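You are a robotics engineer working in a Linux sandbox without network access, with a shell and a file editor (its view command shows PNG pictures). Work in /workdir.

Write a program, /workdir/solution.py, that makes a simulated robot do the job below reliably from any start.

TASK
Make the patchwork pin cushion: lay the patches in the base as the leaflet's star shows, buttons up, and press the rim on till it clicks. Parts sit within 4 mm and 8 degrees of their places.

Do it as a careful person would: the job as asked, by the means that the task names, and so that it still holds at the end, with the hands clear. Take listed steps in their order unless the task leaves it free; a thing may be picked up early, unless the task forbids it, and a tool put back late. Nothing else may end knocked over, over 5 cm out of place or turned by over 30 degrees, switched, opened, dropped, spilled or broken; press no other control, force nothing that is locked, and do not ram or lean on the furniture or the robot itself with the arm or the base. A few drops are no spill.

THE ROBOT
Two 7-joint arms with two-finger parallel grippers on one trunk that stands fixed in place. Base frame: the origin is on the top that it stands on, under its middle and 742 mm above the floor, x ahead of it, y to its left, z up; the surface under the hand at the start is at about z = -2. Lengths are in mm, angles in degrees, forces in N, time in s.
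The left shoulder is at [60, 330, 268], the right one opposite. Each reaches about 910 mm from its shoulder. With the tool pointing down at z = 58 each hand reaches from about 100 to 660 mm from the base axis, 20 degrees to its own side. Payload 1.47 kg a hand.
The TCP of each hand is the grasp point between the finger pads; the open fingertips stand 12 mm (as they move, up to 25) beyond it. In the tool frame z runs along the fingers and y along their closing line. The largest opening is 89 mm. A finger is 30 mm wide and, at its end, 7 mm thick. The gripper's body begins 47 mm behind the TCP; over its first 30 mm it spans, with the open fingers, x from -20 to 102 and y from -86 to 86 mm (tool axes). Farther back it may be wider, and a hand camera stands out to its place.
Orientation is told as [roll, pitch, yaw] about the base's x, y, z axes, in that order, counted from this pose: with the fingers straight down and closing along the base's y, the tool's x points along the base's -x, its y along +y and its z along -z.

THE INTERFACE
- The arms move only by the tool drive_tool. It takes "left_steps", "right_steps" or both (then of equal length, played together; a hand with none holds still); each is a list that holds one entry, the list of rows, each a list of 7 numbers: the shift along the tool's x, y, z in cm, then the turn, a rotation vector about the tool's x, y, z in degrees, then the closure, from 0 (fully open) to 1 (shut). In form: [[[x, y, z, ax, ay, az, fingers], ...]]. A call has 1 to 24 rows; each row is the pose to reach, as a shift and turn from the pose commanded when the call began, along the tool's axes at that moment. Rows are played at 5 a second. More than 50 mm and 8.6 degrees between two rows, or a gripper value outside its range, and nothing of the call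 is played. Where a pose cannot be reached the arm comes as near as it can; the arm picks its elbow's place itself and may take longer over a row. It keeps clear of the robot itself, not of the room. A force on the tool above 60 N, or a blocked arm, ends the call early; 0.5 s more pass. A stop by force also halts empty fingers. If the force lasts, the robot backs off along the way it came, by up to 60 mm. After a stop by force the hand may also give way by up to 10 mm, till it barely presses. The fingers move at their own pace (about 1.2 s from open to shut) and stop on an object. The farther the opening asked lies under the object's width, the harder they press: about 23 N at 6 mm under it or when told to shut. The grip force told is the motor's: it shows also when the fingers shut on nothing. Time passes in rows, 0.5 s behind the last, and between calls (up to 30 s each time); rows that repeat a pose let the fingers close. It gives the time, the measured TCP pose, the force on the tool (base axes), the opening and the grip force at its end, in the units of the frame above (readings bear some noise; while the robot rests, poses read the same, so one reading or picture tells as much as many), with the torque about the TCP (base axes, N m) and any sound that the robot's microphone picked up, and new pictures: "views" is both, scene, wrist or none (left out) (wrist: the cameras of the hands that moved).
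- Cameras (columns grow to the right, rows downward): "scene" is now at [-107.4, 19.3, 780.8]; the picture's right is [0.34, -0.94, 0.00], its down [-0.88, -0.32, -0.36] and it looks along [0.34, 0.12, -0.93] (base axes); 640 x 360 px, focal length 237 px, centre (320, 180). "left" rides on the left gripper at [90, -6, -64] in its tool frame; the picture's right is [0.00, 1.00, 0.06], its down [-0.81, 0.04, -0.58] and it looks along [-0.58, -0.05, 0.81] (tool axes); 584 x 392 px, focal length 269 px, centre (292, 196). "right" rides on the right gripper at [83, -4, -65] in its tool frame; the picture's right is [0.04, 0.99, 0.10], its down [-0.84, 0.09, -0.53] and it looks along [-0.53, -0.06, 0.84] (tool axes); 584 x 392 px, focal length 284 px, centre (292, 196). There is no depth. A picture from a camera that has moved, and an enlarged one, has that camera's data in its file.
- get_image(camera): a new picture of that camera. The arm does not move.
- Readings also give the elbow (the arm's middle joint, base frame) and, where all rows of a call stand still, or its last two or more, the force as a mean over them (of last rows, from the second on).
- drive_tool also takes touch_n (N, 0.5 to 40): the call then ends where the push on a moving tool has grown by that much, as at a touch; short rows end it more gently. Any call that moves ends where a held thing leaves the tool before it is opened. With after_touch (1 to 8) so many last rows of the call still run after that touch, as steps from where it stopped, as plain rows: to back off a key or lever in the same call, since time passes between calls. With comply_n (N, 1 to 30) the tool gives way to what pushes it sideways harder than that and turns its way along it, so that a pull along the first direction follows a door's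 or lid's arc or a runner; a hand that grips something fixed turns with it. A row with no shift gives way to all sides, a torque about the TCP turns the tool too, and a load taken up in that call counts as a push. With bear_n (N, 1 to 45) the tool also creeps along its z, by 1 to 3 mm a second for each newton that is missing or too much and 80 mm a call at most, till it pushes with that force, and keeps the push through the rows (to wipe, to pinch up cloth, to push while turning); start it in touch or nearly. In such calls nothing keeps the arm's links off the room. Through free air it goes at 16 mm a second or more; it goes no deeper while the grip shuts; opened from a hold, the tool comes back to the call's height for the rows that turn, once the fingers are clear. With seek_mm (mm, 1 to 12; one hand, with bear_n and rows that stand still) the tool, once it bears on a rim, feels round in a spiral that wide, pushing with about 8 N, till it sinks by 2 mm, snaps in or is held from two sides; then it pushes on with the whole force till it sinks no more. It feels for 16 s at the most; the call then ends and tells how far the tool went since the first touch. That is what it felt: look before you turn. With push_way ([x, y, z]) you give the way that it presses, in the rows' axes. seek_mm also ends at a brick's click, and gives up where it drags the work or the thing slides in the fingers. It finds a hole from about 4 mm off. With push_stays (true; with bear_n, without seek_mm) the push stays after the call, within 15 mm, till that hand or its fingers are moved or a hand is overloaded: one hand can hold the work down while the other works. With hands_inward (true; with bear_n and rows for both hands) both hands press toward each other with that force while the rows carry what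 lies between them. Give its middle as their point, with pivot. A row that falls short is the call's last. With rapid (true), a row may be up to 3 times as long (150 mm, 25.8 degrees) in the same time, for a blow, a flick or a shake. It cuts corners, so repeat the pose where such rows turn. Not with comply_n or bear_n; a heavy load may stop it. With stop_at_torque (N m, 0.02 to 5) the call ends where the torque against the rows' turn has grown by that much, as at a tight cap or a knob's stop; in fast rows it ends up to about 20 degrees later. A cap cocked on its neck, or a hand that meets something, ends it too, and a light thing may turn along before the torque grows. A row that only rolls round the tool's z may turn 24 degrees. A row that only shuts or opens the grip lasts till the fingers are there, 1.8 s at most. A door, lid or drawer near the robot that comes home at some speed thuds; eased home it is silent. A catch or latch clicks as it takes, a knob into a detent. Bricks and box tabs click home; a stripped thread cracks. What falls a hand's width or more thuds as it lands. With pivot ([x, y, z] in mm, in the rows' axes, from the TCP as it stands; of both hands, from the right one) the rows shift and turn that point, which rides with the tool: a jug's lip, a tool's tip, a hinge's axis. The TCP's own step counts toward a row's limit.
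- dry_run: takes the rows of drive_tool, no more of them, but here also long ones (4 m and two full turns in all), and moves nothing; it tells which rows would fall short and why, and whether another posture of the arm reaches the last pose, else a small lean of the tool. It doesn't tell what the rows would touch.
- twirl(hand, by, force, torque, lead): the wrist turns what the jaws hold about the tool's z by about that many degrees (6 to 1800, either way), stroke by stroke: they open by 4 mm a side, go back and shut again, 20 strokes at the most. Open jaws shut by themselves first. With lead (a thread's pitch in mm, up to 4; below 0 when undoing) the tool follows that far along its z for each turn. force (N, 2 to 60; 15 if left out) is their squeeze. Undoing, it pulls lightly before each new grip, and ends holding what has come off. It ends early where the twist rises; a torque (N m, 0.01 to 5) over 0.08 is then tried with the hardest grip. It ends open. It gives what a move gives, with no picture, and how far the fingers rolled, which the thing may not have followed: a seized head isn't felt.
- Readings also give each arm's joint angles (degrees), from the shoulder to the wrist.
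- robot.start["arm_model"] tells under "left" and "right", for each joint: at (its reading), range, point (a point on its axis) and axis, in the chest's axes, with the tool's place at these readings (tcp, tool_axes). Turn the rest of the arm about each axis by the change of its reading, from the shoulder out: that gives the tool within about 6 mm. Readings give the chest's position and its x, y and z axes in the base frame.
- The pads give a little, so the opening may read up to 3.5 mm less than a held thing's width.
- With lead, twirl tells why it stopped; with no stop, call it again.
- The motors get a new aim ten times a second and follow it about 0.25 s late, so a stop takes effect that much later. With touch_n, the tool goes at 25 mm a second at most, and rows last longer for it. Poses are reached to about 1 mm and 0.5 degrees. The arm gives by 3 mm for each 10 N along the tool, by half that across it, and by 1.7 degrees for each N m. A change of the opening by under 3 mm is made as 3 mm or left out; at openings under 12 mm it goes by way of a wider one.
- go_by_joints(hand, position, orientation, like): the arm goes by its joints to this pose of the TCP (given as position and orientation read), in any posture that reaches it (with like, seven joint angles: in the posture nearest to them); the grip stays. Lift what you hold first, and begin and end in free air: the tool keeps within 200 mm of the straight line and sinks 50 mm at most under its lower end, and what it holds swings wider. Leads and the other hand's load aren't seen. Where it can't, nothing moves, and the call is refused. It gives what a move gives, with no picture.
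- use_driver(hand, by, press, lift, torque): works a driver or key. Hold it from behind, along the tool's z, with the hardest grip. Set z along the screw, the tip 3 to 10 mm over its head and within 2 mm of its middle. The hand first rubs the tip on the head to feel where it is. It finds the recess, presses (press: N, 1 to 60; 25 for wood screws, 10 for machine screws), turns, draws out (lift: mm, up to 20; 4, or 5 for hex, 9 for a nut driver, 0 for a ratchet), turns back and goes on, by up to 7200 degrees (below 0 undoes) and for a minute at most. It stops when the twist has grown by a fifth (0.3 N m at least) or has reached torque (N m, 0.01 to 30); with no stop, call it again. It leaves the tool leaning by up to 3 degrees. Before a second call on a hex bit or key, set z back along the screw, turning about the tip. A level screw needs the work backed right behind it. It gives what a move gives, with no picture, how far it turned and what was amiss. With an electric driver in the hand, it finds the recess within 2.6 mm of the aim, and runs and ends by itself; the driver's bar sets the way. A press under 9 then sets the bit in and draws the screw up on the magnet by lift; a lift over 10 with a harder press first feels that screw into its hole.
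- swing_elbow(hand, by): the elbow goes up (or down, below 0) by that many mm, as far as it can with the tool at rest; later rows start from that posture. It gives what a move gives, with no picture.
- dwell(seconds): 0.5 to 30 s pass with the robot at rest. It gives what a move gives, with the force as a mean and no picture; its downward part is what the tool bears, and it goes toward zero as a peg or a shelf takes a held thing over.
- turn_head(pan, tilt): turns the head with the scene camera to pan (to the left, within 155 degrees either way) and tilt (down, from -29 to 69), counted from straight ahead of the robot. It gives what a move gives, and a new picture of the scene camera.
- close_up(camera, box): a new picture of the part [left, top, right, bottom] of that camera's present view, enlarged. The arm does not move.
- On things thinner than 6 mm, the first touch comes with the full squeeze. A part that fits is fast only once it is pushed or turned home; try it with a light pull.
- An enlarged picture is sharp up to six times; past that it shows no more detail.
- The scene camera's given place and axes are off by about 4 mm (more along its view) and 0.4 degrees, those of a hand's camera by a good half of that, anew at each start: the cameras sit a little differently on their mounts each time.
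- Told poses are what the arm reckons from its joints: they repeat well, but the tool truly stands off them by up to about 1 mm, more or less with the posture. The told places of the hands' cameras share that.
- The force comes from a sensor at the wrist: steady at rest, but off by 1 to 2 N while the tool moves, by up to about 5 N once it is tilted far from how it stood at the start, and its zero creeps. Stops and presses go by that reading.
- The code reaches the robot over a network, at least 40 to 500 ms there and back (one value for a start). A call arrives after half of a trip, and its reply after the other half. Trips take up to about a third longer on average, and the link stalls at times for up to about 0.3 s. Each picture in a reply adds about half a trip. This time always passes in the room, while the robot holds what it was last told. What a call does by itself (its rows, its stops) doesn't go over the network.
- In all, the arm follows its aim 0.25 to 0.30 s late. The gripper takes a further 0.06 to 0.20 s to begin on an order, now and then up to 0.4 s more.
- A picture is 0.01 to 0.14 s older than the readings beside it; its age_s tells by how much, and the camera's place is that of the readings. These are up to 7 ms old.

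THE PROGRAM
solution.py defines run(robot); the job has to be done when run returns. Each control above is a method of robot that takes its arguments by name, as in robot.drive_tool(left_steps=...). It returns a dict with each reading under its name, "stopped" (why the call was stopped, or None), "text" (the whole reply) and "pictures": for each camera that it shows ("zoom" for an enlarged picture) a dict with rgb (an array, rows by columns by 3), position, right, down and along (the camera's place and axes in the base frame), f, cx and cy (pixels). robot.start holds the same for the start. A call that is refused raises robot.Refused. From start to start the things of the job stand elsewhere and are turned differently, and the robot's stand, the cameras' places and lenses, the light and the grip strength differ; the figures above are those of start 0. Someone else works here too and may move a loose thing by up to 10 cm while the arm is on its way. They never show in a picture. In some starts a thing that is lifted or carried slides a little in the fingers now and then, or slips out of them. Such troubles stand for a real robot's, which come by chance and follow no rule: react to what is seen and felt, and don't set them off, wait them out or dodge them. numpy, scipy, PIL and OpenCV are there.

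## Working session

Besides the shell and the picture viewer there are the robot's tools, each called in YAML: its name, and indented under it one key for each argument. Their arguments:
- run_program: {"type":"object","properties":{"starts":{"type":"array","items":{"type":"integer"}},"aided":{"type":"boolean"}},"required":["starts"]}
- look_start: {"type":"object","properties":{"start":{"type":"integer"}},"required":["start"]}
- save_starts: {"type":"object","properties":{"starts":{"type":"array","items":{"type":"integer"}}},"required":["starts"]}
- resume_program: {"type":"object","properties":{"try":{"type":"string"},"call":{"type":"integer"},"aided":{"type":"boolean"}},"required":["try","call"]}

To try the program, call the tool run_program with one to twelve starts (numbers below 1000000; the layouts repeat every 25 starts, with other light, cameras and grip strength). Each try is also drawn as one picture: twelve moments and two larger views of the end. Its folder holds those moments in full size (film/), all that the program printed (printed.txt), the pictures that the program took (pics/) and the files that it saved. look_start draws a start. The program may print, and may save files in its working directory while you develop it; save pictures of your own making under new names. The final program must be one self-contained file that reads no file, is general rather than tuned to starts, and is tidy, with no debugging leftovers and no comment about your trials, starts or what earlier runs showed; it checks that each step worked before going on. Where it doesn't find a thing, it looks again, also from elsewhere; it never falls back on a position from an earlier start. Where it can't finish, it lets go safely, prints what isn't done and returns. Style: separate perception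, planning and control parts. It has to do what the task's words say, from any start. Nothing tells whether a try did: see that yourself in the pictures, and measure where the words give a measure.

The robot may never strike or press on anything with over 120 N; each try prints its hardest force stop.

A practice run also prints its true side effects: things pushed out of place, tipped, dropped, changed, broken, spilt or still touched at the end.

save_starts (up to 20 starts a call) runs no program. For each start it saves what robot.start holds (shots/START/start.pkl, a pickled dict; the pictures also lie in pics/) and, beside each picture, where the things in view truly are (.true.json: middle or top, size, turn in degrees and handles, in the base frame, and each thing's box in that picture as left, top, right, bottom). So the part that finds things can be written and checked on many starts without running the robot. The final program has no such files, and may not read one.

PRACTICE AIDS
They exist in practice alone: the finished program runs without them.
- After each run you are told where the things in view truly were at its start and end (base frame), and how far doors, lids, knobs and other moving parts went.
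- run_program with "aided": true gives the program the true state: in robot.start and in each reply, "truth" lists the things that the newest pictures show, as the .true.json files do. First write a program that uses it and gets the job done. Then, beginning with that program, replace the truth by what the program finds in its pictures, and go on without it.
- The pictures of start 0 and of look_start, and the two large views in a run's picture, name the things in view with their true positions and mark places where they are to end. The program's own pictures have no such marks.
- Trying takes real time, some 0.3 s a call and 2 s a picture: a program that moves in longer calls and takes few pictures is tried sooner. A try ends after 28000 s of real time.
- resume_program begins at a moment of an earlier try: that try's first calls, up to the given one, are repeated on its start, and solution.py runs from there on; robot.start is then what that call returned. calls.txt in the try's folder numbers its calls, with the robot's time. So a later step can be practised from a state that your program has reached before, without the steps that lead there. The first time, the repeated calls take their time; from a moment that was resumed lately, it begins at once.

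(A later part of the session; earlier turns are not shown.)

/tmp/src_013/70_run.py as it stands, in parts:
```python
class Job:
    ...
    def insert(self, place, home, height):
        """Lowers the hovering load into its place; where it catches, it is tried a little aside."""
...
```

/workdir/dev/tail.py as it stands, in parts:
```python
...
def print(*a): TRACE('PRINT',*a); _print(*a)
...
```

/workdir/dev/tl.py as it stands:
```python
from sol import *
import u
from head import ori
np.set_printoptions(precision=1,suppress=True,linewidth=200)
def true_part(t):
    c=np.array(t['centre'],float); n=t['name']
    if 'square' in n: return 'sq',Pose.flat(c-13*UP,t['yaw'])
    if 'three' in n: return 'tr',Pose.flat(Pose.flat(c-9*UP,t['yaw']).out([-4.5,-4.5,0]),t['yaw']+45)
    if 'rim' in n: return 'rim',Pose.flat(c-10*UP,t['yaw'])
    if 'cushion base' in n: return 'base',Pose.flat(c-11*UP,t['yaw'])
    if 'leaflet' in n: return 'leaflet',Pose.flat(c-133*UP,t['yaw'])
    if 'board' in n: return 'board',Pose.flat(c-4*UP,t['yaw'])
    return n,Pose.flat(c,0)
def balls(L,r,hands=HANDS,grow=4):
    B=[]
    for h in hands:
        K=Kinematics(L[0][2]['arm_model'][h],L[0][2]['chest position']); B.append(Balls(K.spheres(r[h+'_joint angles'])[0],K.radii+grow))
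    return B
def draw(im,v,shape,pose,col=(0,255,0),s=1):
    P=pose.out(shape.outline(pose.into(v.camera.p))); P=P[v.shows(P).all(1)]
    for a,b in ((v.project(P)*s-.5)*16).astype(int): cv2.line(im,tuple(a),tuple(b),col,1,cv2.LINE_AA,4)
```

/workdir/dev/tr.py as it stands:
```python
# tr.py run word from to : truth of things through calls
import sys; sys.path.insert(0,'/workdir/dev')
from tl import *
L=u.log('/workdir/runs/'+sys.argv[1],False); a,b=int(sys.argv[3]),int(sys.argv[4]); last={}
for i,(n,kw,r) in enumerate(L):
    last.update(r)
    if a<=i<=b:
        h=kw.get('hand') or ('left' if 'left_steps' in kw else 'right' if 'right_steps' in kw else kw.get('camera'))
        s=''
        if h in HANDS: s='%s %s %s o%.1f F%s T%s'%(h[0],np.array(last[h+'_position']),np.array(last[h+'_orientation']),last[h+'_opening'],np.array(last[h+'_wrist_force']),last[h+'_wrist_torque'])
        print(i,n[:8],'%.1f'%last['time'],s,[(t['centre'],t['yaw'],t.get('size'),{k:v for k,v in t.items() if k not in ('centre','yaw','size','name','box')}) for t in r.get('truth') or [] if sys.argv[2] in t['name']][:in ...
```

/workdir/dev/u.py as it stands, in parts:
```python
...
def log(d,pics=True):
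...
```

run_program:
  starts: [103,104,124,105,107,112,113,114]
  aided: true

```text
start 103: the program ran to its end; ended at 610 s after 373 calls; force stops 0; side effects: none; picture: runs/040_start103/film.png
truly, at the start (base frame, mm): square patch middle [478.0, 212.0, 17.0], turned -90.0 degrees; square patch middle [290.0, 396.0, 17.0], turned -100.0 degrees; square patch middle [486.0, 296.0, 17.0], turned -91.0 degrees; square patch middle [70.0, -204.0, 9.0], turned -11.0 degrees; square patch middle [390.0, 386.0, 17.0], turned -99.0 degrees; three-cornered patch middle [279.0, 323.0, 13.0], turned -92.0 degrees; three-cornered patch middle [237.0, -65.0, 13.0], turned -94.0 degrees; three-cornered patch middle [489.0, 383.0, 13.0], turned -99.0 degrees; three-cornered patch middle [378.0, 313.0, 13.0], turned -91.0 degrees; three-cornered patch middle [276.0, 228.0, 13.0], turned 80.0 degrees; three-cornered patch middle [-36.0, -216.0, 5.0], turned -56.0 degrees; three-cornered patch middle [381.0, 218.0, 13.0], turned 82.0 degrees; three-cornered patch middle [475.0, 121.0, 13.0], turned 88.0 degrees; cushion rim middle [398.0, -276.0, 14.0], turned 11.0 degrees; weighted cushion base middle [318.0, 72.0, 15.0], turned -96.0 degrees; brown project board middle [363.0, 68.0, 0.0], turned -96.0 degrees
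truly, at the end (base frame, mm): square patch middle [319.0, 72.0, 27.0], turned -96.0 degrees; square patch middle [275.0, 124.0, 27.0], turned -7.0 degrees; square patch middle [372.0, 116.0, 27.0], turned -96.0 degrees; square patch middle [264.0, 28.0, 27.0], turned -96.0 degrees; square patch middle [362.0, 18.0, 27.0], turned 174.0 degrees; three-cornered patch middle [316.0, 115.0, 23.0], turned -6.0 degrees; three-cornered patch middle [362.0, 75.0, 23.0], turned -96.0 degrees; three-cornered patch middle [274.0, 70.0, 23.0], turned 84.0 degrees; three-cornered patch middle [321.0, 28.0, 23.0], turned 174.0 degrees; three-cornered patch middle [371.0, 59.0, 23.0], turned 84.0 degrees; three-cornered patch middle [264.0, 83.0, 23.0], turned -96.0 degrees; three-cornered patch middle [306.0, 20.0, 23.0], turned -6.0 degrees; three-cornered patch middle [330.0, 125.0, 23.0], turned 174.0 degrees; cushion rim middle [318.0, 72.0, 24.0], turned -6.0 degrees
The pin cushion is made.

start 104: the program ran to its end; ended at 695 s after 407 calls; force stops 0; side effects: none; picture: runs/040_start104/film.png
truly, at the start (base frame, mm): square patch middle [412.0, 234.0, 13.0], turned -74.0 degrees; square patch middle [180.0, 359.0, 13.0], turned -84.0 degrees; square patch middle [396.0, 318.0, 13.0], turned -75.0 degrees; square patch middle [151.0, -221.0, 5.0], turned -132.0 degrees; square patch middle [279.0, 377.0, 13.0], turned -83.0 degrees; three-cornered patch middle [190.0, 285.0, 9.0], turned -76.0 degrees; three-cornered patch middle [258.0, -99.0, 9.0], turned -78.0 degrees; three-cornered patch middle [375.0, 402.0, 9.0], turned -83.0 degrees; three-cornered patch middle [288.0, 303.0, 9.0], turned -75.0 degrees; three-cornered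 patch middle [213.0, 194.0, 9.0], turned 96.0 degrees; three-cornered patch middle [193.0, -341.0, 1.0], turned -140.0 degrees; three-cornered patch middle [318.0, 213.0, 9.0], turned 98.0 degrees; three-cornered patch middle [435.0, 146.0, 9.0], turned 104.0 degrees; cushion rim middle [483.0, -205.0, 10.0], turned 37.0 degrees; pin cushion leaflet middle [620.0, 186.0, 125.0], turned -84.0 degrees; brown project board middle [341.0, 63.0, -4.0], turned -80.0 degrees
truly, at the end (base frame, mm): square patch middle [297.0, 55.0, 23.0], turned 100.0 degrees; square patch middle [240.0, 95.0, 23.0], turned 100.0 degrees; square patch middle [354.0, 16.0, 23.0], turned -170.0 degrees; square patch middle [258.0, -2.0, 23.0], turned -80.0 degrees; square patch middle [336.0, 112.0, 23.0], turned 10.0 degrees; three-cornered patch middle [257.0, 41.0, 19.0], turned 101.0 degrees; three-cornered patch middle [338.0, 70.0, 19.0], turned -80.0 degrees; three-cornered patch middle [310.0, 14.0, 19.0], turned -170.0 degrees; three-cornered patch middle [282.0, 96.0, 19.0], turned 11.0 degrees; three-cornered patch middle [299.0, 1.0, 19.0], turned 10.0 degrees; three-cornered patch middle [293.0, 110.0, 19.0], turned -170.0 degrees; three-cornered patch middle [352.0, 58.0, 19.0], turned 101.0 degrees; three-cornered patch middle [242.0, 52.0, 19.0], turned -79.0 degrees; cushion rim middle [297.0, 55.0, 20.0], turned -80.0 degrees
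The pin cushion is made.

start 124: the program ran to its end; ended at 914 s after 495 calls; force stops 0; side effects: none; picture: runs/040_start124/film.png
truly, at the start (base frame, mm): square patch middle [418.0, 265.0, 11.0], turned -74.0 degrees; square patch middle [187.0, 392.0, 11.0], turned -84.0 degrees; square patch middle [403.0, 349.0, 11.0], turned -75.0 degrees; square patch middle [219.0, -169.0, 5.0], turned -7.0 degrees; square patch middle [286.0, 409.0, 11.0], turned -83.0 degrees; three-cornered patch middle [197.0, 318.0, 7.0], turned -76.0 degrees; three-cornered patch middle [188.0, -8.0, -1.0], turned -32.0 degrees; three-cornered patch middle [382.0, 433.0, 7.0], turned -83.0 degrees; three-cornered patch middle [295.0, 335.0, 7.0], turned -75.0 degrees; three-cornered patch middle [219.0, 226.0, 7.0], turned 96.0 degrees; three-cornered patch middle [163.0, -344.0, -1.0], turned -119.0 degrees; three-cornered patch middle [324.0, 245.0, 7.0], turned 98.0 degrees; cushion rim middle [499.0, -211.0, 7.0], turned -52.0 degrees; pin cushion leaflet middle [593.0, 225.0, 123.0], turned -79.0 degrees; weighted cushion base middle [303.0, 87.0, 9.0], turned -80.0 degrees; brown project board middle [347.0, 95.0, -6.0], turned -80.0 degrees
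truly, at the end (base frame, mm): square patch middle [303.0, 88.0, 21.0], turned -80.0 degrees; square patch middle [246.0, 126.0, 21.0], turned 10.0 degrees; square patch middle [263.0, 31.0, 21.0], turned -170.0 degrees; square patch middle [358.0, 48.0, 21.0], turned 99.0 degrees; square patch middle [342.0, 144.0, 21.0], turned 10.0 degrees; three-cornered patch middle [260.0, 73.0, 17.0], turned 100.0 degrees; three-cornered patch middle [344.0, 102.0, 17.0], turned -80.0 degrees; three-cornered patch middle [316.0, 46.0, 17.0], turned -170.0 degrees; three-cornered patch middle [287.0, 129.0, 17.0], turned 10.0 degrees; three-cornered patch middle [357.0, 91.0, 17.0], turned 101.0 degrees; three-cornered patch middle [248.0, 84.0, 17.0], turned -80.0 degrees; three-cornered patch middle [305.0, 33.0, 17.0], turned 10.0 degrees; three-cornered patch middle [298.0, 142.0, 17.0], turned -167.0 degrees; cushion rim middle [303.0, 87.0, 18.0], turned -80.0 degrees
Setback: a cream patch is nowhere to be seen
Setback: a cream patch is nowhere to be seen
The pin cushion is made.

start 105: the program ran to its end; ended at 607 s after 372 calls; force stops 0; side effects: none; picture: runs/040_start105/film.png
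truly, at the start (base frame, mm): square patch middle [491.0, 289.0, 20.0], turned -92.0 degrees; square patch middle [309.0, 480.0, 20.0], turned -102.0 degrees; square patch middle [502.0, 373.0, 20.0], turned -93.0 degrees; square patch middle [109.0, -218.0, 12.0], turned -105.0 degrees; square patch middle [409.0, 467.0, 20.0], turned -101.0 degrees; three-cornered patch middle [296.0, 406.0, 16.0], turned -94.0 degrees; three-cornered patch middle [242.0, 20.0, 16.0], turned -96.0 degrees; three-cornered patch middle [508.0, 460.0, 16.0], turned -101.0 degrees; three-cornered patch middle [395.0, 393.0, 16.0], turned -93.0 degrees; three-cornered patch middle [290.0, 312.0, 16.0], turned 78.0 degrees; three-cornered patch middle [134.0, -82.0, 8.0], turned 11.0 degrees; three-cornered patch middle [229.0, 396.0, 8.0], turned -56.0 degrees; three-cornered patch middle [486.0, 199.0, 16.0], turned 86.0 degrees; cushion rim middle [429.0, -140.0, 17.0], turned 65.0 degrees; brown project board middle [371.0, 149.0, 3.0], turned -98.0 degrees; weighted cushion base middle [327.0, 155.0, 18.0], turned -98.0 degrees
truly, at the end (base frame, mm): square patch middle [327.0, 155.0, 30.0], turned -98.0 degrees; square patch middle [272.0, 113.0, 30.0], turned 172.0 degrees; square patch middle [369.0, 100.0, 30.0], turned -98.0 degrees; square patch middle [285.0, 210.0, 30.0], turned 173.0 degrees; square patch middle [381.0, 197.0, 30.0], turned -98.0 degrees; three-cornered patch middle [325.0, 200.0, 26.0], turned -7.0 degrees; three-cornered patch middle [370.0, 157.0, 26.0], turned -97.0 degrees; three-cornered patch middle [282.0, 155.0, 26.0], turned 83.0 degrees; three-cornered patch middle [328.0, 112.0, 26.0], turned 173.0 degrees; three-cornered patch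 middle [340.0, 208.0, 26.0], turned 173.0 degrees; three-cornered patch middle [273.0, 169.0, 26.0], turned -97.0 degrees; three-cornered patch middle [313.0, 102.0, 26.0], turned -7.0 degrees; three-cornered patch middle [379.0, 141.0, 26.0], turned 83.0 degrees; cushion rim middle [327.0, 155.0, 27.0], turned -8.0 degrees
Setback: stopped in row 6 (left hand): the held thing left the tool; the commanded pose is now the measured one
Setback: a blue patch slipped out of the fingers
The pin cushion is made.

start 107: the program ran to its end; ended at 565 s after 359 calls; force stops 0; side effects: none; picture: runs/040_start107/film.png
truly, at the start (base frame, mm): square patch middle [407.0, -120.0, 19.0], turned 90.0 degrees; square patch middle [595.0, -305.0, 19.0], turned 80.0 degrees; square patch middle [399.0, -205.0, 19.0], turned 89.0 degrees; square patch middle [887.0, 229.0, 11.0], turned -53.0 degrees; square patch middle [496.0, -295.0, 19.0], turned 81.0 degrees; three-cornered patch middle [606.0, -231.0, 15.0], turned 88.0 degrees; three-cornered patch middle [648.0, 157.0, 15.0], turned 86.0 degrees; three-cornered patch middle [396.0, -291.0, 15.0], turned 81.0 degrees; three-cornered patch middle [507.0, -221.0, 15.0], turned 89.0 degrees; three-cornered patch middle [680.0, -121.0, 7.0], turned 126.0 degrees; three-cornered patch middle [770.0, 274.0, 7.0], turned -74.0 degrees; three-cornered patch middle [504.0, -126.0, 15.0], turned -98.0 degrees; three-cornered patch middle [410.0, -29.0, 15.0], turned -92.0 degrees; cushion rim middle [478.0, 371.0, 15.0], turned -93.0 degrees; pin cushion leaflet middle [240.0, -73.0, 131.0], turned 85.0 degrees; brown project board middle [522.0, 24.0, 2.0], turned 84.0 degrees
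truly, at the end (base frame, mm): square patch middle [568.0, 20.0, 29.0], turned 84.0 degrees; square patch middle [524.0, 73.0, 29.0], turned 84.0 degrees; square patch middle [612.0, -34.0, 29.0], turned 84.0 degrees; square patch middle [621.0, 63.0, 29.0], turned 174.0 degrees; square patch middle [514.0, -24.0, 29.0], turned 84.0 degrees; three-cornered patch middle [611.0, 22.0, 25.0], turned -96.0 degrees; three-cornered patch middle [565.0, 63.0, 25.0], turned -6.0 degrees; three-cornered patch middle [570.0, -24.0, 25.0], turned 174.0 degrees; three-cornered patch middle [523.0, 17.0, 25.0], turned 84.0 degrees; three-cornered patch middle [621.0, 8.0, 25.0], turned 84.0 degrees; three-cornered patch middle [580.0, 72.0, 25.0], turned 173.0 degrees; three-cornered patch middle [514.0, 32.0, 25.0], turned -96.0 degrees; three-cornered patch middle [555.0, -33.0, 25.0], turned -6.0 degrees; cushion rim middle [568.0, 20.0, 26.0], turned -6.0 degrees
Setback: the rim lies otherwise than planned for
The pin cushion is made.

start 112: the program ran to its end; ended at 688 s after 363 calls; force stops 0; side effects: none; picture: runs/040_start112/film.png
truly, at the start (base frame, mm): square patch middle [446.0, -163.0, 18.0], turned 90.0 degrees; square patch middle [634.0, -348.0, 18.0], turned 80.0 degrees; square patch middle [438.0, -248.0, 18.0], turned 89.0 degrees; square patch middle [793.0, 200.0, 10.0], turned -134.0 degrees; square patch middle [534.0, -338.0, 18.0], turned 81.0 degrees; three-cornered patch middle [645.0, -274.0, 14.0], turned 88.0 degrees; three-cornered patch middle [686.0, 113.0, 14.0], turned 86.0 degrees; three-cornered patch middle [434.0, -335.0, 14.0], turned 81.0 degrees; three-cornered patch middle [545.0,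 -264.0, 14.0], turned 89.0 degrees; three-cornered patch middle [648.0, -180.0, 14.0], turned -100.0 degrees; three-cornered patch middle [865.0, 316.0, 6.0], turned 98.0 degrees; three-cornered patch middle [542.0, -170.0, 14.0], turned -98.0 degrees; three-cornered patch middle [448.0, -73.0, 14.0], turned -92.0 degrees; cushion rim middle [523.0, 335.0, 14.0], turned -78.0 degrees; pin cushion leaflet middle [264.0, -44.0, 130.0], turned 90.0 degrees; brown project board middle [561.0, -19.0, 1.0], turned 84.0 degrees
truly, at the end (base frame, mm): square patch middle [606.0, -24.0, 28.0], turned 84.0 degrees; square patch middle [659.0, 20.0, 28.0], turned -5.0 degrees; square patch middle [553.0, -67.0, 28.0], turned 84.0 degrees; square patch middle [650.0, -77.0, 28.0], turned 174.0 degrees; square patch middle [562.0, 29.0, 28.0], turned 84.0 degrees; three-cornered patch middle [650.0, -21.0, 24.0], turned -96.0 degrees; three-cornered patch middle [604.0, 21.0, 24.0], turned -6.0 degrees; three-cornered patch middle [607.0, -67.0, 24.0], turned 174.0 degrees; three-cornered patch middle [562.0, -25.0, 24.0], turned 84.0 degrees; three-cornered patch middle [660.0, -36.0, 24.0], turned 84.0 degrees; three-cornered patch middle [617.0, 31.0, 24.0], turned 174.0 degrees; three-cornered patch middle [553.0, -11.0, 24.0], turned -96.0 degrees; three-cornered patch middle [593.0, -77.0, 24.0], turned -6.0 degrees; cushion rim middle [606.0, -23.0, 25.0], turned -96.0 degrees
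The pin cushion is made.

start 113: the program ran to its end; ended at 715 s after 432 calls; force stops 0; side effects: none; picture: runs/040_start113/film.png
truly, at the start (base frame, mm): square patch middle [417.0, -161.0, 20.0], turned 90.0 degrees; square patch middle [604.0, -346.0, 20.0], turned 80.0 degrees; square patch middle [408.0, -245.0, 20.0], turned 89.0 degrees; square patch middle [890.0, 206.0, 12.0], turned 157.0 degrees; square patch middle [505.0, -336.0, 20.0], turned 81.0 degrees; three-cornered patch middle [615.0, -272.0, 15.0], turned 88.0 degrees; three-cornered patch middle [716.0, 113.0, 7.0], turned -81.0 degrees; three-cornered patch middle [405.0, -332.0, 15.0], turned 81.0 degrees; three-cornered patch middle [516.0, -262.0, 15.0], turned 89.0 degrees; three-cornered patch middle [619.0, -178.0, 15.0], turned -100.0 degrees; three-cornered patch middle [805.0, 234.0, 7.0], turned -135.0 degrees; three-cornered patch middle [513.0, -167.0, 15.0], turned -98.0 degrees; three-cornered patch middle [419.0, -70.0, 15.0], turned -92.0 degrees; cushion rim middle [508.0, 250.0, 16.0], turned -5.0 degrees; pin cushion leaflet middle [255.0, -57.0, 131.0], turned 85.0 degrees; brown project board middle [532.0, -17.0, 3.0], turned 84.0 degrees
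truly, at the end (base frame, mm): square patch middle [577.0, -22.0, 30.0], turned 83.0 degrees; square patch middle [534.0, 31.0, 30.0], turned -96.0 degrees; square patch middle [524.0, -65.0, 30.0], turned 84.0 degrees; square patch middle [630.0, 22.0, 30.0], turned 84.0 degrees; square patch middle [620.0, -75.0, 30.0], turned 84.0 degrees; three-cornered patch middle [575.0, 23.0, 25.0], turned -5.0 degrees; three-cornered patch middle [620.0, -19.0, 25.0], turned -95.0 degrees; three-cornered patch middle [579.0, -65.0, 25.0], turned 175.0 degrees; three-cornered patch middle [534.0, -23.0, 25.0], turned 85.0 degrees; three-cornered patch middle [628.0, -34.0, 25.0], turned 82.0 degrees; three-cornered patch middle [588.0, 32.0, 25.0], turned 175.0 degrees; three-cornered patch middle [565.0, -75.0, 25.0], turned -6.0 degrees; three-cornered patch middle [524.0, -10.0, 25.0], turned -96.0 degrees; cushion rim middle [577.0, -21.0, 26.0], turned 84.0 degrees
Setback: a blue patch does not go into its place
The pin cushion is made.

start 114: the program ran to its end; ended at 544 s after 370 calls; force stops 0; side effects: none; picture: runs/040_start114/film.png
truly, at the start (base frame, mm): square patch middle [347.0, -117.0, 16.0], turned 28.0 degrees; square patch middle [675.0, -431.0, 16.0], turned 100.0 degrees; square patch middle [457.0, -404.0, 16.0], turned 109.0 degrees; square patch middle [519.0, 261.0, 10.0], turned 141.0 degrees; square patch middle [578.0, -456.0, 16.0], turned 101.0 degrees; three-cornered patch middle [660.0, -358.0, 12.0], turned 108.0 degrees; three-cornered patch middle [566.0, 20.0, 12.0], turned 106.0 degrees; three-cornered patch middle [484.0, -487.0, 12.0], turned 101.0 degrees; three-cornered patch middle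 [564.0, -383.0, 12.0], turned 109.0 degrees; three-cornered patch middle [631.0, -268.0, 12.0], turned -80.0 degrees; three-cornered patch middle [631.0, 222.0, 4.0], turned 140.0 degrees; three-cornered patch middle [528.0, -295.0, 12.0], turned -78.0 degrees; three-cornered patch middle [407.0, -236.0, 12.0], turned -72.0 degrees; cushion rim middle [353.0, 80.0, 13.0], turned 129.0 degrees; pin cushion leaflet middle [243.0, -314.0, 128.0], turned 104.0 degrees; brown project board middle [494.0, -147.0, -1.0], turned 104.0 degrees
truly, at the end (base frame, mm): square patch middle [539.0, -136.0, 26.0], turned 14.0 degrees; square patch middle [574.0, -77.0, 26.0], turned 104.0 degrees; square patch middle [503.0, -196.0, 26.0], turned 104.0 degrees; square patch middle [479.0, -101.0, 26.0], turned 104.0 degrees; square patch middle [597.0, -171.0, 26.0], turned 105.0 degrees; three-cornered patch middle [578.0, -119.0, 22.0], turned -75.0 degrees; three-cornered patch middle [521.0, -96.0, 22.0], turned 15.0 degrees; three-cornered patch middle [555.0, -176.0, 22.0], turned -165.0 degrees; three-cornered patch middle [498.0, -153.0, 22.0], turned 105.0 degrees; three-cornered patch middle [544.0, -191.0, 22.0], turned 14.0 degrees; three-cornered patch middle [592.0, -127.0, 22.0], turned 104.0 degrees; three-cornered patch middle [485.0, -142.0, 22.0], turned -76.0 degrees; three-cornered patch middle [532.0, -82.0, 22.0], turned -165.0 degrees; cushion rim middle [538.0, -136.0, 23.0], turned -76.0 degrees
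Setback: a blue patch lies otherwise than planned for
The pin cushion is made.
```

```bash
cd /workdir; python3 dev/ev.py 040; cat dev/ev.py; python3 dev/tr.py 040_start113 '' 0 130 | cut -c1-220 | head -90
```

```text
040_start103 373 b (1 1 0°) (-1 0 -1°) (1 1 0°) (1 1 0°) | r (-1 -0 0°) (-1 1 0°) (-2 1 0°) (-2 1 0°) | c (1 1 0°) (-0 1 0°) (1 -0 0°) (2 1 0°) | y (1 0 0°) MAX 2.3
040_start104 407 b (0 1 0°) (0 1 0°) (1 1 0°) (0 1 0°) | r (-2 0 0°) (-2 0 1°) (-1 -1 1°) (-0 0 0°) | c (1 1 1°) (0 1 0°) (1 1 1°) (2 0 0°) | y (0 0 0°) MAX 2.3
040_start105 372 b (-0 1 0°) (1 1 1°) (1 1 0°) (1 1 0°) | r (-3 2 1°) (-1 2 1°) (-2 -0 1°) (-3 -0 1°) | c (0 1 1°) (1 2 1°) (1 1 1°) (1 0 1°) | y (0 0 0°) MAX 3.3
040_start107 359 b (0 0 0°) (0 1 0°) (1 1 0°) (1 1 0°) | r (-2 -0 0°) (-2 2 0°) (-1 1 0°) (-1 -0 0°) | c (1 -0 -1°) (1 2 0°) (2 1 0°) (1 1 0°) | y (0 0 0°) MAX 2.9
040_start112 363 b (1 1 -0°) (0 0 1°) (-1 1 0°) (0 1 0°) | r (-1 1 0°) (-1 1 0°) (-1 1 0°) (-0 1 0°) | c (2 2 0°) (-0 1 0°) (1 1 0°) (2 2 0°) | y (1 0 0°) MAX 2.5
040_start113 432 b (-1 0 0°) (0 1 0°) (1 0 0°) (0 0 0°) | r (-1 -0 1°) (-1 1 1°) (-1 -0 1°) (-1 1 1°) | c (-0 0 0°) (1 2 0°) (2 -1 -2°) (-0 0 1°) | y (-1 -0 -1°) MAX 2.6
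040_start114 370 b (0 1 1°) (1 1 0°) (0 1 0°) (0 2 0°) | r (-1 0 1°) (-1 0 1°) (-1 0 1°) (-1 0 1°) | c (-1 1 0°) (2 0 1°) (2 -1 0°) (2 1 0°) | y (0 1 0°) MAX 2.5
040_start124 495 b (-0 -1 -1°) (0 1 0°) (0 1 0°) (1 0 0°) | r (-2 0 0°) (-3 2 0°) (-1 2 0°) (-0 0 0°) | c (0 0 1°) (-1 2 3°) (1 1 0°) (2 0 0°) | y (-1 0 0°) MAX 3.4
blue [ 0.4  1.  -0.9  0. ] [0.6 0.5 0.3 0.4]
red [-1.5  0.6 -1.   0.4] [0.7 0.7 0.  0.5]
cream [ 1.   0.8 -1.   0.3] [0.9 0.8 0.  0.8]
yellow [ 0.   0.2 -0.9 -0.1] [0.7 0.3 0.3 0.3]
# ev.py runs... : final true offsets from the aided log
import sys,glob; sys.path.insert(0,'/workdir/dev')
from tl import *
def offsets(tr,base=None):
    P=[true_part(t) for t in tr]
    sq=[p for k,p in P if k=='sq']
    fr=[p for k,p in P if k=='base'] or [p.raised(-9) for k,p in P if k=='rim' and min(apart(p.p,q.p) for q in sq)<20]
    if not fr: return None
    base=fr[0]; out={}
    for kind in STAR:
        out[kind]=[]
        for pl in STAR[kind]:
            c=[base.inverse()@p for k,p in P if k==('sq' if SHAPES[kind] is SQUARE else 'tr')]
            if not c: continue
            m=[6.36,0,0] if SHAPES[kind] is TRIANGLE else [0,0,0]
            b=min(c,key=lambda p:apart(p.p,pl.home.p))
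            if apart(b.p,pl.home.p)>15: continue
            q=Pose.flat([0,0,0],90*STAR[kind].index(pl))
            out[kind].append([*q.into(b.out(m)-pl.home.out(m)),wrap(b.yaw-pl.home.yaw,SHAPES[kind].period)])
    return out
if __name__=='__main__':
    A={k:[] for k in STAR}
    for a in sys.argv[1:]:
        for d in sorted(glob.glob('/workdir/runs/'+a+'*')):
            L=u.log(d,False)
            for i in range(len(L)-1,0,-1):
                tr=L[i][2].get('truth')
                o=tr and sum('patch' in t['name'] for t in tr)>=13 and offsets(tr)
                if o: break
            if not o: continue
            print(d[14:],i,' | '.join(k[0]+' '+' '.join('(%.0f %.0f%s %.0f°)'%(v[0],v[1],'' if abs(v[2])<2 else ' Z%.0f'%v[2],v[3]) for v in o[k]) for k in o),'MAX %.1f'%max(np.hypot(v[0],v[1]) for k in o for v in o[k]))
            for k in o: A[k]+=o[k]
    for k in A: print(k,np.mean(A[k],0),np.std(A[k],0))
0 start 0.0  [([417.0, -161.0, 20.0], 90.0, [47.0, 47.0, 26.0], {'tilt': 0, 'foot_top_z': [4.0, 35.0]}), ([604.0, -346.0, 20.0], 80.0, [47.0, 47.0, 26.0], {'tilt': 0, 'foot_top_z': [4.0, 35.0]}), ([408.0, -245.0, 20.0], 
1 drive_to 1.9 l [355.3 164.7 349. ] [-0.1 -0.1  0. ] o22.7 F[0.1 0.  0.2] T[0.0, 0.01, 0.0] [([417.0, -161.0, 20.0], 90.0, [47.0, 47.0, 26.0], {'tilt': 0, 'foot_top_z': [4.0, 35.0]}), ([604.0, -346.0, 20.0], 80.0, [47.0Traceback (most recent call last):
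  File "/workdir/dev/tr.py", line 11, in <module>
    print(i,n[:8],'%.1f'%last['time'],s,[(t['centre'],t['yaw'],t.get('size'),{k:v for k,v in t.items() if k not in ('centre','yaw','size','name','box')}) for t in r.get('truth') or [] if sys.argv[2] in t['name']][:int(sys.argv[5]) if len(sys.argv)>5 else 20],(r.get('stopped') or r.get('refused') or '')[:70])
                                                      ~^^^^^^^
KeyError: 'yaw'
```

```bash
cd /workdir && grep -n -B45 -A14 "does not go" runs/040_start113/trace.txt | cut -c1-200 | head -90 ; grep -c . runs/040_start113/trace.txt
```

```text
12-#36 70s lower <0.4 -0.5 -0.5 y0.2 t0.1> [-0.3  0.   0.2]
13-#37 72s slid <-0.1 0.3 0.3 y-0.2 t0.2> [ 0.8  0.5 -0.2]
14-#40 75s base fit<577.3 -21.7 7.4 y84.4 t0.0> s0.66 v0.68 <-0.2 -0.0 -0.4 y0.1 t0.0>
15-#40 75s laid blue fit<523.3 -65.9 17.4 y-5.9 t0.0> s0.62 v1.00 <1.4 1.3 0.0 y-0.3 t0.0> 100
16-#45 85s levels fit<503.9 -339.7 -0.6 y77.8 t0.0> s0.35 v1.00 fit<505.1 -335.2 7.4 y81.3 t0.0> s0.63 v1.00
17-#45 85s plainly fit<505.1 -335.2 7.4 y81.3 t0.0> s0.63 v1.00 fit<505.2 -335.4 7.0 y81.5 t0.3> s0.62 v1.00
18-#45 85s inspect blue <518.8 -344.0 3.0 y82.3 t0.0> fit<505.1 -335.2 7.4 y81.3 t0.0> s0.63 v1.00
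19-#47 90s pick touch True 0.1 0.0
20-#49 94s gripped 13.4 28.1 <504.7 -335.1 7.4 y81.3 t0.0>
21-#53 99s load fit<620.7 -75.2 74.9 y85.7 t0.2> s0.56 v0.70 <-0.1 -0.1 -0.0 y1.7 t0.0>
22-#54 99s base fit<576.7 -20.7 8.1 y84.3 t0.0> s0.73 v0.38 <1.0 0.7 0.8 y-0.1 t0.0>
23-#56 102s load fit<617.1 -69.3 38.2 y84.6 t0.2> s0.59 v0.68 <0.4 -0.2 0.0 y0.2 t0.0>
24-#57 102s base fit<576.8 -20.5 8.2 y84.2 t0.0> s0.70 v0.35 <0.1 -0.1 0.1 y-0.1 t0.0>
25-#59 108s lower <0.3 -0.3 -0.4 y-0.1 t0.2> [-0.3  0.2  0.5]
26-#60 110s slid <0.5 0.3 0.5 y0.1 t0.4> [ 0.2  1.8 -0.3]
27-#63 113s base fit<576.6 -20.8 8.2 y84.3 t0.0> s0.74 v0.42 <-0.3 0.2 0.0 y0.1 t0.0>
28-#63 113s laid blue fit<619.6 -74.7 18.2 y83.8 t0.0> s0.58 v1.00 <1.3 0.2 -0.0 y-0.5 t0.0> 100
29-#65 116s levels fit<600.5 -348.5 0.2 y81.6 t0.0> s0.36 v1.00 fit<604.7 -344.9 8.2 y80.3 t0.0> s0.57 v1.00
30-#65 116s plainly fit<604.7 -344.9 8.2 y80.3 t0.0> s0.57 v1.00 fit<604.5 -345.1 7.4 y80.4 t0.8> s0.60 v1.00
31-#65 116s inspect blue <619.7 -355.1 3.0 y81.2 t0.0> fit<604.7 -344.9 8.2 y80.3 t0.0> s0.57 v1.00
32-#67 121s pick touch True -0.2 0.0
33-#69 124s gripped 13.4 19.7 <604.5 -344.7 8.2 y80.3 t0.0>
34-#73 130s load fit<536.7 34.8 76.1 y81.9 t0.3> s0.47 v0.75 <4.0 -1.8 -0.0 y-2.3 t0.0>
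35-#74 130s base fit<577.7 -21.4 7.4 y84.2 t0.0> s0.72 v0.55 <-0.4 -1.1 -0.8 y-0.1 t0.0>
36-#76 133s load fit<536.9 28.0 37.8 y84.2 t0.1> s0.53 v0.75 <-0.3 0.3 0.0 y0.0 t0.0>
37-#77 133s base fit<577.6 -21.4 7.9 y84.2 t0.0> s0.71 v0.40 <-0.0 0.1 0.5 y0.1 t0.0>
38-#79 138s lower <0.3 -0.5 5.2 y-0.2 t0.0> [-0.2  0.3  0.4]
39-#82 140s load fit<537.2 29.9 38.2 y83.3 t0.1> s0.55 v0.75 <0.2 0.0 -0.0 y-0.8 t0.0>
40-#83 140s base fit<577.6 -21.4 8.1 y84.2 t0.0> s0.71 v0.39 <0.0 0.0 0.1 y0.0 t0.0>
41-#85 145s lower <0.2 0.2 5.3 y0.1 t0.1> [-0.2  0.3  0.4]
42-#88 147s load fit<536.5 26.4 37.7 y84.5 t0.1> s0.55 v0.75 <-0.2 0.2 0.0 y0.2 t0.0>
43-#89 147s base fit<577.4 -21.3 8.1 y84.3 t0.0> s0.71 v0.40 <0.0 0.2 -0.0 y0.0 t0.0>
44-#91 152s lower <0.1 -0.0 5.4 y0.2 t0.1> [-0.1  0.3  0.7]
45-#94 155s load fit<535.7 28.1 37.5 y83.1 t0.0> s0.53 v0.75 <-0.2 -0.0 -0.0 y-0.9 t0.0>
46-#95 155s base fit<577.4 -21.4 8.0 y84.3 t0.0> s0.71 v0.38 <-0.1 -0.1 -0.0 y0.0 t0.0>
47-#97 160s lower <0.2 -0.2 5.3 y-0.1 t0.0> [-0.1  0.2  0.5]
48-#100 162s load fit<538.3 26.4 38.2 y84.6 t0.0> s0.50 v0.75 <0.2 -0.2 -0.0 y0.4 t0.0>
49-#101 162s base fit<577.5 -21.6 8.0 y84.3 t0.0> s0.72 v0.41 <-0.1 -0.1 -0.1 y0.0 t0.0>
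50-#103 167s lower <-0.1 -0.0 5.3 y-0.2 t0.0> [-0.5  0.3  0.4]
51-#106 170s load fit<535.9 25.6 38.1 y81.6 t0.0> s0.46 v0.75 <-1.3 -0.6 -0.0 y-2.5 t0.0>
52-#107 170s base fit<577.5 -21.5 7.9 y84.2 t0.0> s0.72 v0.40 <0.1 0.0 -0.1 y-0.0 t0.0>
53-#109 174s lower <-0.4 0.4 5.2 y0.1 t0.0> [0.1 0.2 0.4]
54-#112 177s load fit<537.5 30.0 37.9 y87.4 t0.0> s0.53 v0.73 <0.9 0.9 0.0 y3.1 t0.0>
55-#113 177s base fit<577.4 -21.3 8.1 y84.2 t0.0> s0.74 v0.44 <0.1 0.1 0.2 y-0.0 t0.0>
56-#115 182s lower <0.4 -0.1 5.2 y0.1 t0.0> [-0.1  0.1  0.5]
57:#116 183s PRINT Setback: a blue patch does not go into its place
58-#121 196s lower <-0.1 0.2 5.1 y0.3 t0.2> [-0.1  0.2  0.1]
59-#125 203s base fit<577.5 -21.1 7.2 y84.3 t0.0> s0.68 v0.73 <0.2 -0.1 -0.9 y0.1 t0.0>
60-#125 203s laid blue fit<620.3 -75.1 17.2 y83.8 t0.0> s0.68 v1.00 <1.5 -0.0 0.0 y-0.5 t0.0> 100
61-#125 203s laid blue fit<523.5 -65.1 17.2 y-5.5 t0.0> s0.61 v0.95 <1.3 1.1 0.0 y0.3 t0.0> 100
62-#127 205s levels fit<406.9 -242.6 -0.8 y-4.4 t0.0> s0.42 v1.00 fit<411.0 -241.7 7.2 y-0.6 t0.0> s0.67 v1.00
63-#127 205s plainly fit<411.0 -241.7 7.2 y-0.6 t0.0> s0.67 v1.00 fit<411.0 -241.7 7.0 y-0.6 t0.6> s0.68 v1.00
64-#127 205s inspect blue <409.1 -246.3 12.5 y-90.4 t0.2> fit<411.0 -241.7 7.2 y-0.6 t0.0> s0.67 v1.00
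65-#129 211s pick touch True 0.3 0.0
66-#131 214s gripped 13.4 28.1 <411.0 -241.7 7.2 y-90.6 t0.0>
67-#135 220s load fit<534.1 30.3 75.3 y-95.5 t0.2> s0.70 v0.73 <0.7 -0.2 -0.0 y0.3 t0.0>
68-#136 220s base fit<577.9 -22.1 8.1 y84.2 t0.0> s0.78 v0.35 <-0.9 -0.5 0.9 y-0.1 t0.0>
69-#138 223s load fit<537.7 28.5 38.3 y-96.0 t0.2> s0.72 v0.77 <-1.0 0.2 0.0 y-0.1 t0.0>
70-#139 223s base fit<577.9 -21.4 8.1 y84.2 t0.0> s0.71 v0.30 <0.6 0.1 0.0 y0.0 t0.0>
71-#141 228s lower <-0.2 -0.3 -0.3 y-0.2 t0.2> [-0.3 -0.2  0.6]
246
```

```bash
cd /workdir && grep -l "slipped\|left the tool" runs/*/printed.txt; for d in $(grep -l "slipped" runs/0[34]*/trace.txt); do echo $d; grep -B4 -A6 "slipped" $d | cut -c1-170; done
```

```text
runs/011_start1/printed.txt
runs/011_start2/printed.txt
runs/011_start6/printed.txt
runs/013_start2/printed.txt
runs/013_start3/printed.txt
runs/018_start1/printed.txt
runs/019_start2/printed.txt
runs/020_start2/printed.txt
runs/022_start11/printed.txt
runs/022_start12/printed.txt
runs/022_start15/printed.txt
runs/028_start16/printed.txt
runs/028_start19/printed.txt
runs/028_start22/printed.txt
runs/028_start24/printed.txt
runs/028_start5/printed.txt
runs/039_start104/printed.txt
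runs/039_start106/printed.txt
runs/040_start105/printed.txt
runs/039_start104/trace.txt
#321 488s load fit<296.4 113.5 29.5 y-122.4 t0.1> s0.48 v0.72 <-1.5 -2.0 0.0 y1.9 t0.0>
#322 488s base fit<297.7 55.3 -0.0 y10.7 t0.0> s0.68 v0.37 <0.0 -0.1 -0.2 y0.0 t0.0>
#324 491s lower <-0.1 -0.0 16.8 y0.2 t0.1> [ 0.5 -0.1  0. ]
#325 492s PRINT Setback: a cream patch does not go into its place
#328 495s PRINT Setback: a cream patch slipped out of the fingers
#331 500s base fit<296.9 55.2 -0.3 y10.7 t0.0> s0.74 v0.57 <-0.8 0.1 -0.3 y-0.0 t0.0>
#331 500s laid cream fit<237.5 54.4 9.7 y-33.4 t0.0> s0.70 v1.00 <-0.7 -0.2 -0.0 y0.9 t0.0> 100
#331 500s laid cream fit<296.6 -4.5 9.7 y54.6 t0.0> s0.66 v1.00 <-1.6 0.5 -0.0 y-1.1 t0.0> 100
#331 500s laid cream fit<355.5 54.7 9.7 y144.6 t0.0> s0.64 v1.00 <-0.7 1.3 0.0 y-1.1 t0.0> 100
#331 500s laid blue fit<336.0 112.8 9.7 y10.2 t0.0> s0.63 v1.00 <1.0 1.4 0.0 y-0.5 t0.0> 100
#331 500s laid red fit<312.4 25.0 9.7 y-126.6 t0.0> s0.53 v1.00 <-3.7 -4.1 -0.0 y-2.3 t0.0> 88
runs/039_start106/trace.txt
#312 538s pick touch True 0.1 0.0
#314 540s gripped 13.7 16.0 <386.6 -102.0 2.8 y81.5 t0.0>
#316 543s STOP drive_tool stopped in row 4 (left hand): the held thing left the tool; the commanded pose is now the measured one
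#316 543s PRINT Setback: stopped in row 4 (left hand): the held thing left the tool; the commanded pose is now the measured one
#318 546s PRINT Setback: a yellow patch slipped out of the fingers
#321 549s look_out [440. -60.  15.] 36 []
#323 552s levels fit<394.8 -99.9 -5.2 y78.1 t0.0> s0.43 v1.00 fit<389.7 -103.3 2.8 y78.0 t0.0> s0.66 v1.00
#323 552s plainly fit<389.7 -103.3 2.8 y78.0 t0.0> s0.66 v1.00 fit<389.7 -103.4 2.7 y77.9 t0.7> s0.66 v1.00
#323 552s inspect yellow <389.9 -103.9 0.8 y78.0 t0.0> fit<389.7 -103.3 2.8 y78.0 t0.0> s0.66 v1.00
#325 558s pick touch True 0.2 0.0
#327 561s gripped 13.7 26.2 <389.3 -102.7 2.8 y78.0 t0.0>
runs/040_start105/trace.txt
#87 149s pick touch True 0.3 42.0
#89 151s gripped 14.0 21.1 <108.9 -217.4 -1.1 y74.7 t0.0>
#91 154s STOP drive_tool stopped in row 6 (left hand): the held thing left the tool; the commanded pose is now the measured one
#91 154s PRINT Setback: stopped in row 6 (left hand): the held thing left the tool; the commanded pose is now the measured one
#93 157s PRINT Setback: a blue patch slipped out of the fingers
#96 160s look_out [ 110. -120.   15.] 30 []
#98 166s levels fit<120.2 -179.2 -1.1 y74.0 t0.0> s0.69 v1.00 fit<122.3 -173.0 6.9 y74.0 t0.0> s0.45 v1.00
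#98 166s plainly fit<120.2 -179.2 -1.1 y74.0 t0.0> s0.69 v1.00 fit<120.2 -179.5 -1.3 y74.2 t0.7> s0.70 v1.00
#98 166s inspect blue <119.8 -178.8 4.9 y74.1 t0.0> fit<120.2 -179.2 -1.1 y74.0 t0.0> s0.69 v1.00
#100 171s pick touch True 0.5 12.0
#102 174s gripped 13.6 16.4 <120.3 -179.3 -1.1 y74.0 t0.0>
```

```bash
cd /workdir && cat > /tmp/sl.py <<'E'
import sys,glob; sys.path.insert(0,'/workdir/dev')
from tl import *
import subprocess
ds=subprocess.getoutput('grep -l "slipped\|left the tool" /workdir/runs/*/printed.txt').split()
for d in ds:
    d=d[:-12]
    try: L=u.log(d,False)
    except Exception as e: print(d,'nolog'); continue
    last={}
    for i,(n,kw,r) in enumerate(L):
        prev=dict(last); last.update(r)
        if 'left the tool' in str(r.get('stopped')):
            h='left' if 'left hand' in r['stopped'] or kw.get('hand')=='left' else 'right'
            print(d[14:],i,n,prev[h+'_position'],r[h+'_position'],r[h+'_orientation'],r['stopped'][:30],r.get('heard'))
E
python3 /tmp/sl.py
```

```text
013_start2 256 go_by_joints [-213.4, -472.6, 795.6] [-93.9, -695.5, 707.6] [-20.7, 27.3, -4.0] stopped (right hand): the held thud
013_start3 151 drive_tool [277.3, 327.0, 44.8] [277.3, 326.7, 113.9] [0.1, -0.1, 133.8] stopped in row 8 (right hand): None
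018_start1 27 drive_tool [440.4, 114.5, 40.9] [440.2, 114.3, 86.1] [0.0, 0.1, 90.8] stopped in row 6 (right hand): None
018_start1 40 drive_tool [438.4, 110.5, 40.9] [439.2, 110.1, 102.6] [-0.1, 0.1, 126.7] stopped in row 8 (right hand): None
/workdir/runs/019_start2 nolog
/workdir/runs/020_start2 nolog
022_start11 109 drive_tool [297.5, -427.0, 44.0] [312.7, -418.2, 107.9] [-0.4, 15.0, 30.1] stopped in row 8 (right hand): None
022_start11 278 drive_tool [878.2, -190.7, 35.8] [878.1, -190.5, 36.3] [-0.3, 42.1, -176.3] stopped in row 1 (right hand): None
022_start12 45 drive_tool [437.5, -248.8, 44.9] [437.9, -248.8, 92.3] [0.0, -0.1, -165.8] stopped in row 6 (right hand): None
022_start12 60 drive_tool [552.7, -67.7, 113.0] [552.9, -68.0, 113.1] [0.0, -0.1, -141.0] stopped in row 1 (right hand): None
022_start12 398 drive_tool [447.2, -163.0, 46.4] [447.1, -162.6, 81.7] [-0.1, -0.1, -119.7] stopped in row 5 (left hand):  None
022_start15 118 drive_tool [740.3, -348.4, 35.4] [740.8, -349.2, 41.5] [0.0, -0.1, -71.1] stopped in row 1 (right hand): None
028_start16 92 drive_tool [627.3, 80.8, 115.0] [623.3, 77.6, 78.0] [0.1, 29.8, 99.8] stopped in row 5 (left hand):  None
028_start16 104 drive_tool [619.9, 75.8, 54.8] [619.4, 75.9, 123.2] [-0.1, 0.0, 68.8] stopped in row 9 (left hand):  None
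028_start16 603 drive_tool [577.8, 58.2, 44.5] [569.9, 59.1, 62.4] [0.2, -0.2, 120.2] stopped in row 5 (left hand):  None
028_start16 609 drive_tool [645.3, -56.8, 44.3] [637.5, -54.5, 55.9] [0.3, -0.3, 120.8] stopped in row 5 (left hand):  None
028_start19 123 drive_tool [293.9, -303.7, 48.2] [293.0, -303.5, 52.8] [0.1, -0.2, 151.0] stopped in row 1 (left hand):  None
028_start19 141 drive_tool [299.0, 99.8, 47.6] [298.9, 99.8, 48.0] [-0.3, 0.0, 154.3] stopped in row 1 (right hand): None
028_start19 182 drive_tool [410.1, 115.9, 47.5] [410.0, 115.9, 47.3] [-0.1, 0.0, -97.0] stopped in row 1 (left hand):  None
028_start19 258 drive_tool [461.8, -53.8, 47.4] [461.7, -54.2, 48.0] [-0.3, 0.0, -27.3] stopped in row 1 (left hand):  None
028_start22 70 drive_tool [228.6, 395.2, 51.4] [230.0, 387.3, 87.1] [0.1, 15.0, -78.3] stopped in row 5 (right hand): None
028_start24 66 drive_tool [402.4, 348.9, 39.6] [402.2, 348.4, 89.4] [-0.3, -0.2, 120.2] stopped in row 7 (left hand):  None
028_start5 196 drive_tool [341.1, 209.7, 57.3] [343.4, 211.2, 57.4] [0.1, 0.0, 36.9] stopped in row 2 (right hand): None
039_start106 316 drive_tool [386.9, -102.1, 57.2] [386.1, -102.2, 103.8] [0.0, -0.1, 51.5] stopped in row 4 (left hand):  None
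040_start105 91 drive_tool [110.7, -211.5, 56.9] [125.7, -154.6, 107.9] [-0.3, 41.8, 74.7] stopped in row 6 (left hand):  None/tmp/sl.py:4: SyntaxWarning: invalid escape sequence '\|'
  ds=subprocess.getoutput('grep -l "slipped\|left the tool" /workdir/runs/*/printed.txt').split()
```

```bash
cd /workdir && cat /tmp/mv.py; grep -B2 "otherwise" runs/040*/trace.txt | grep inspect | cut -c1-200; python3 /tmp/mv.py 040
```

```text
# things that jumped while no hand was near
import sys,glob; sys.path.insert(0,'/workdir/dev')
import u,numpy as np
for a in sys.argv[1:]:
  for d in sorted(glob.glob('/workdir/runs/'+a+'*')):
    L=u.log(d,False); out=[]; R=dict(L[0][2]); first={}
    for i in range(1,len(L)):
        H0=[R[h+'_position'] for h in('left','right')]; A=R.get('truth') or []; R.update(L[i][2]); B=R.get('truth') or []
        H=np.array(H0+[R[h+'_position'] for h in('left','right')])
        D=lambda a,b:np.linalg.norm(np.array(a)-b,axis=-1)
        gone=[t for t in A if not any(s['name']==t['name'] and D(s['centre'],t['centre'])<6 for s in B) and D(H,t['centre']).min()>(130 if 'rim' in t['name'] else 50)]
        new=[t for t in B if not any(s['name']==t['name'] and D(s['centre'],t['centre'])<6 for s in A)]
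        for g in gone:
            for n in new:
                if g['name']==n['name'] and D(g['centre'],n['centre'])<130: out.append((i,int(R['time']),g['name'][:12],[int(x) for x in g['centre']],[int(x) for x in np.array(n['centre'])-g['centre']],int(D(H,g['centre']).min())))
    print(d[14:],out[:5])
runs/040_start107/trace.txt-#310 474s inspect rim <479.8 388.7 -5.8 y88.1 t0.0> fit<478.1 369.1 5.6 y86.2 t3.4> s0.77 v0.50
runs/040_start114/trace.txt-#88 135s inspect blue <508.6 256.7 3.0 y53.9 t0.0> fit<520.4 259.3 -0.4 y50.6 t10.5> s0.63 v1.00
040_start103 []
040_start104 []
040_start105 []
040_start107 []
040_start112 []
040_start113 []
040_start114 []
040_start124 []
```

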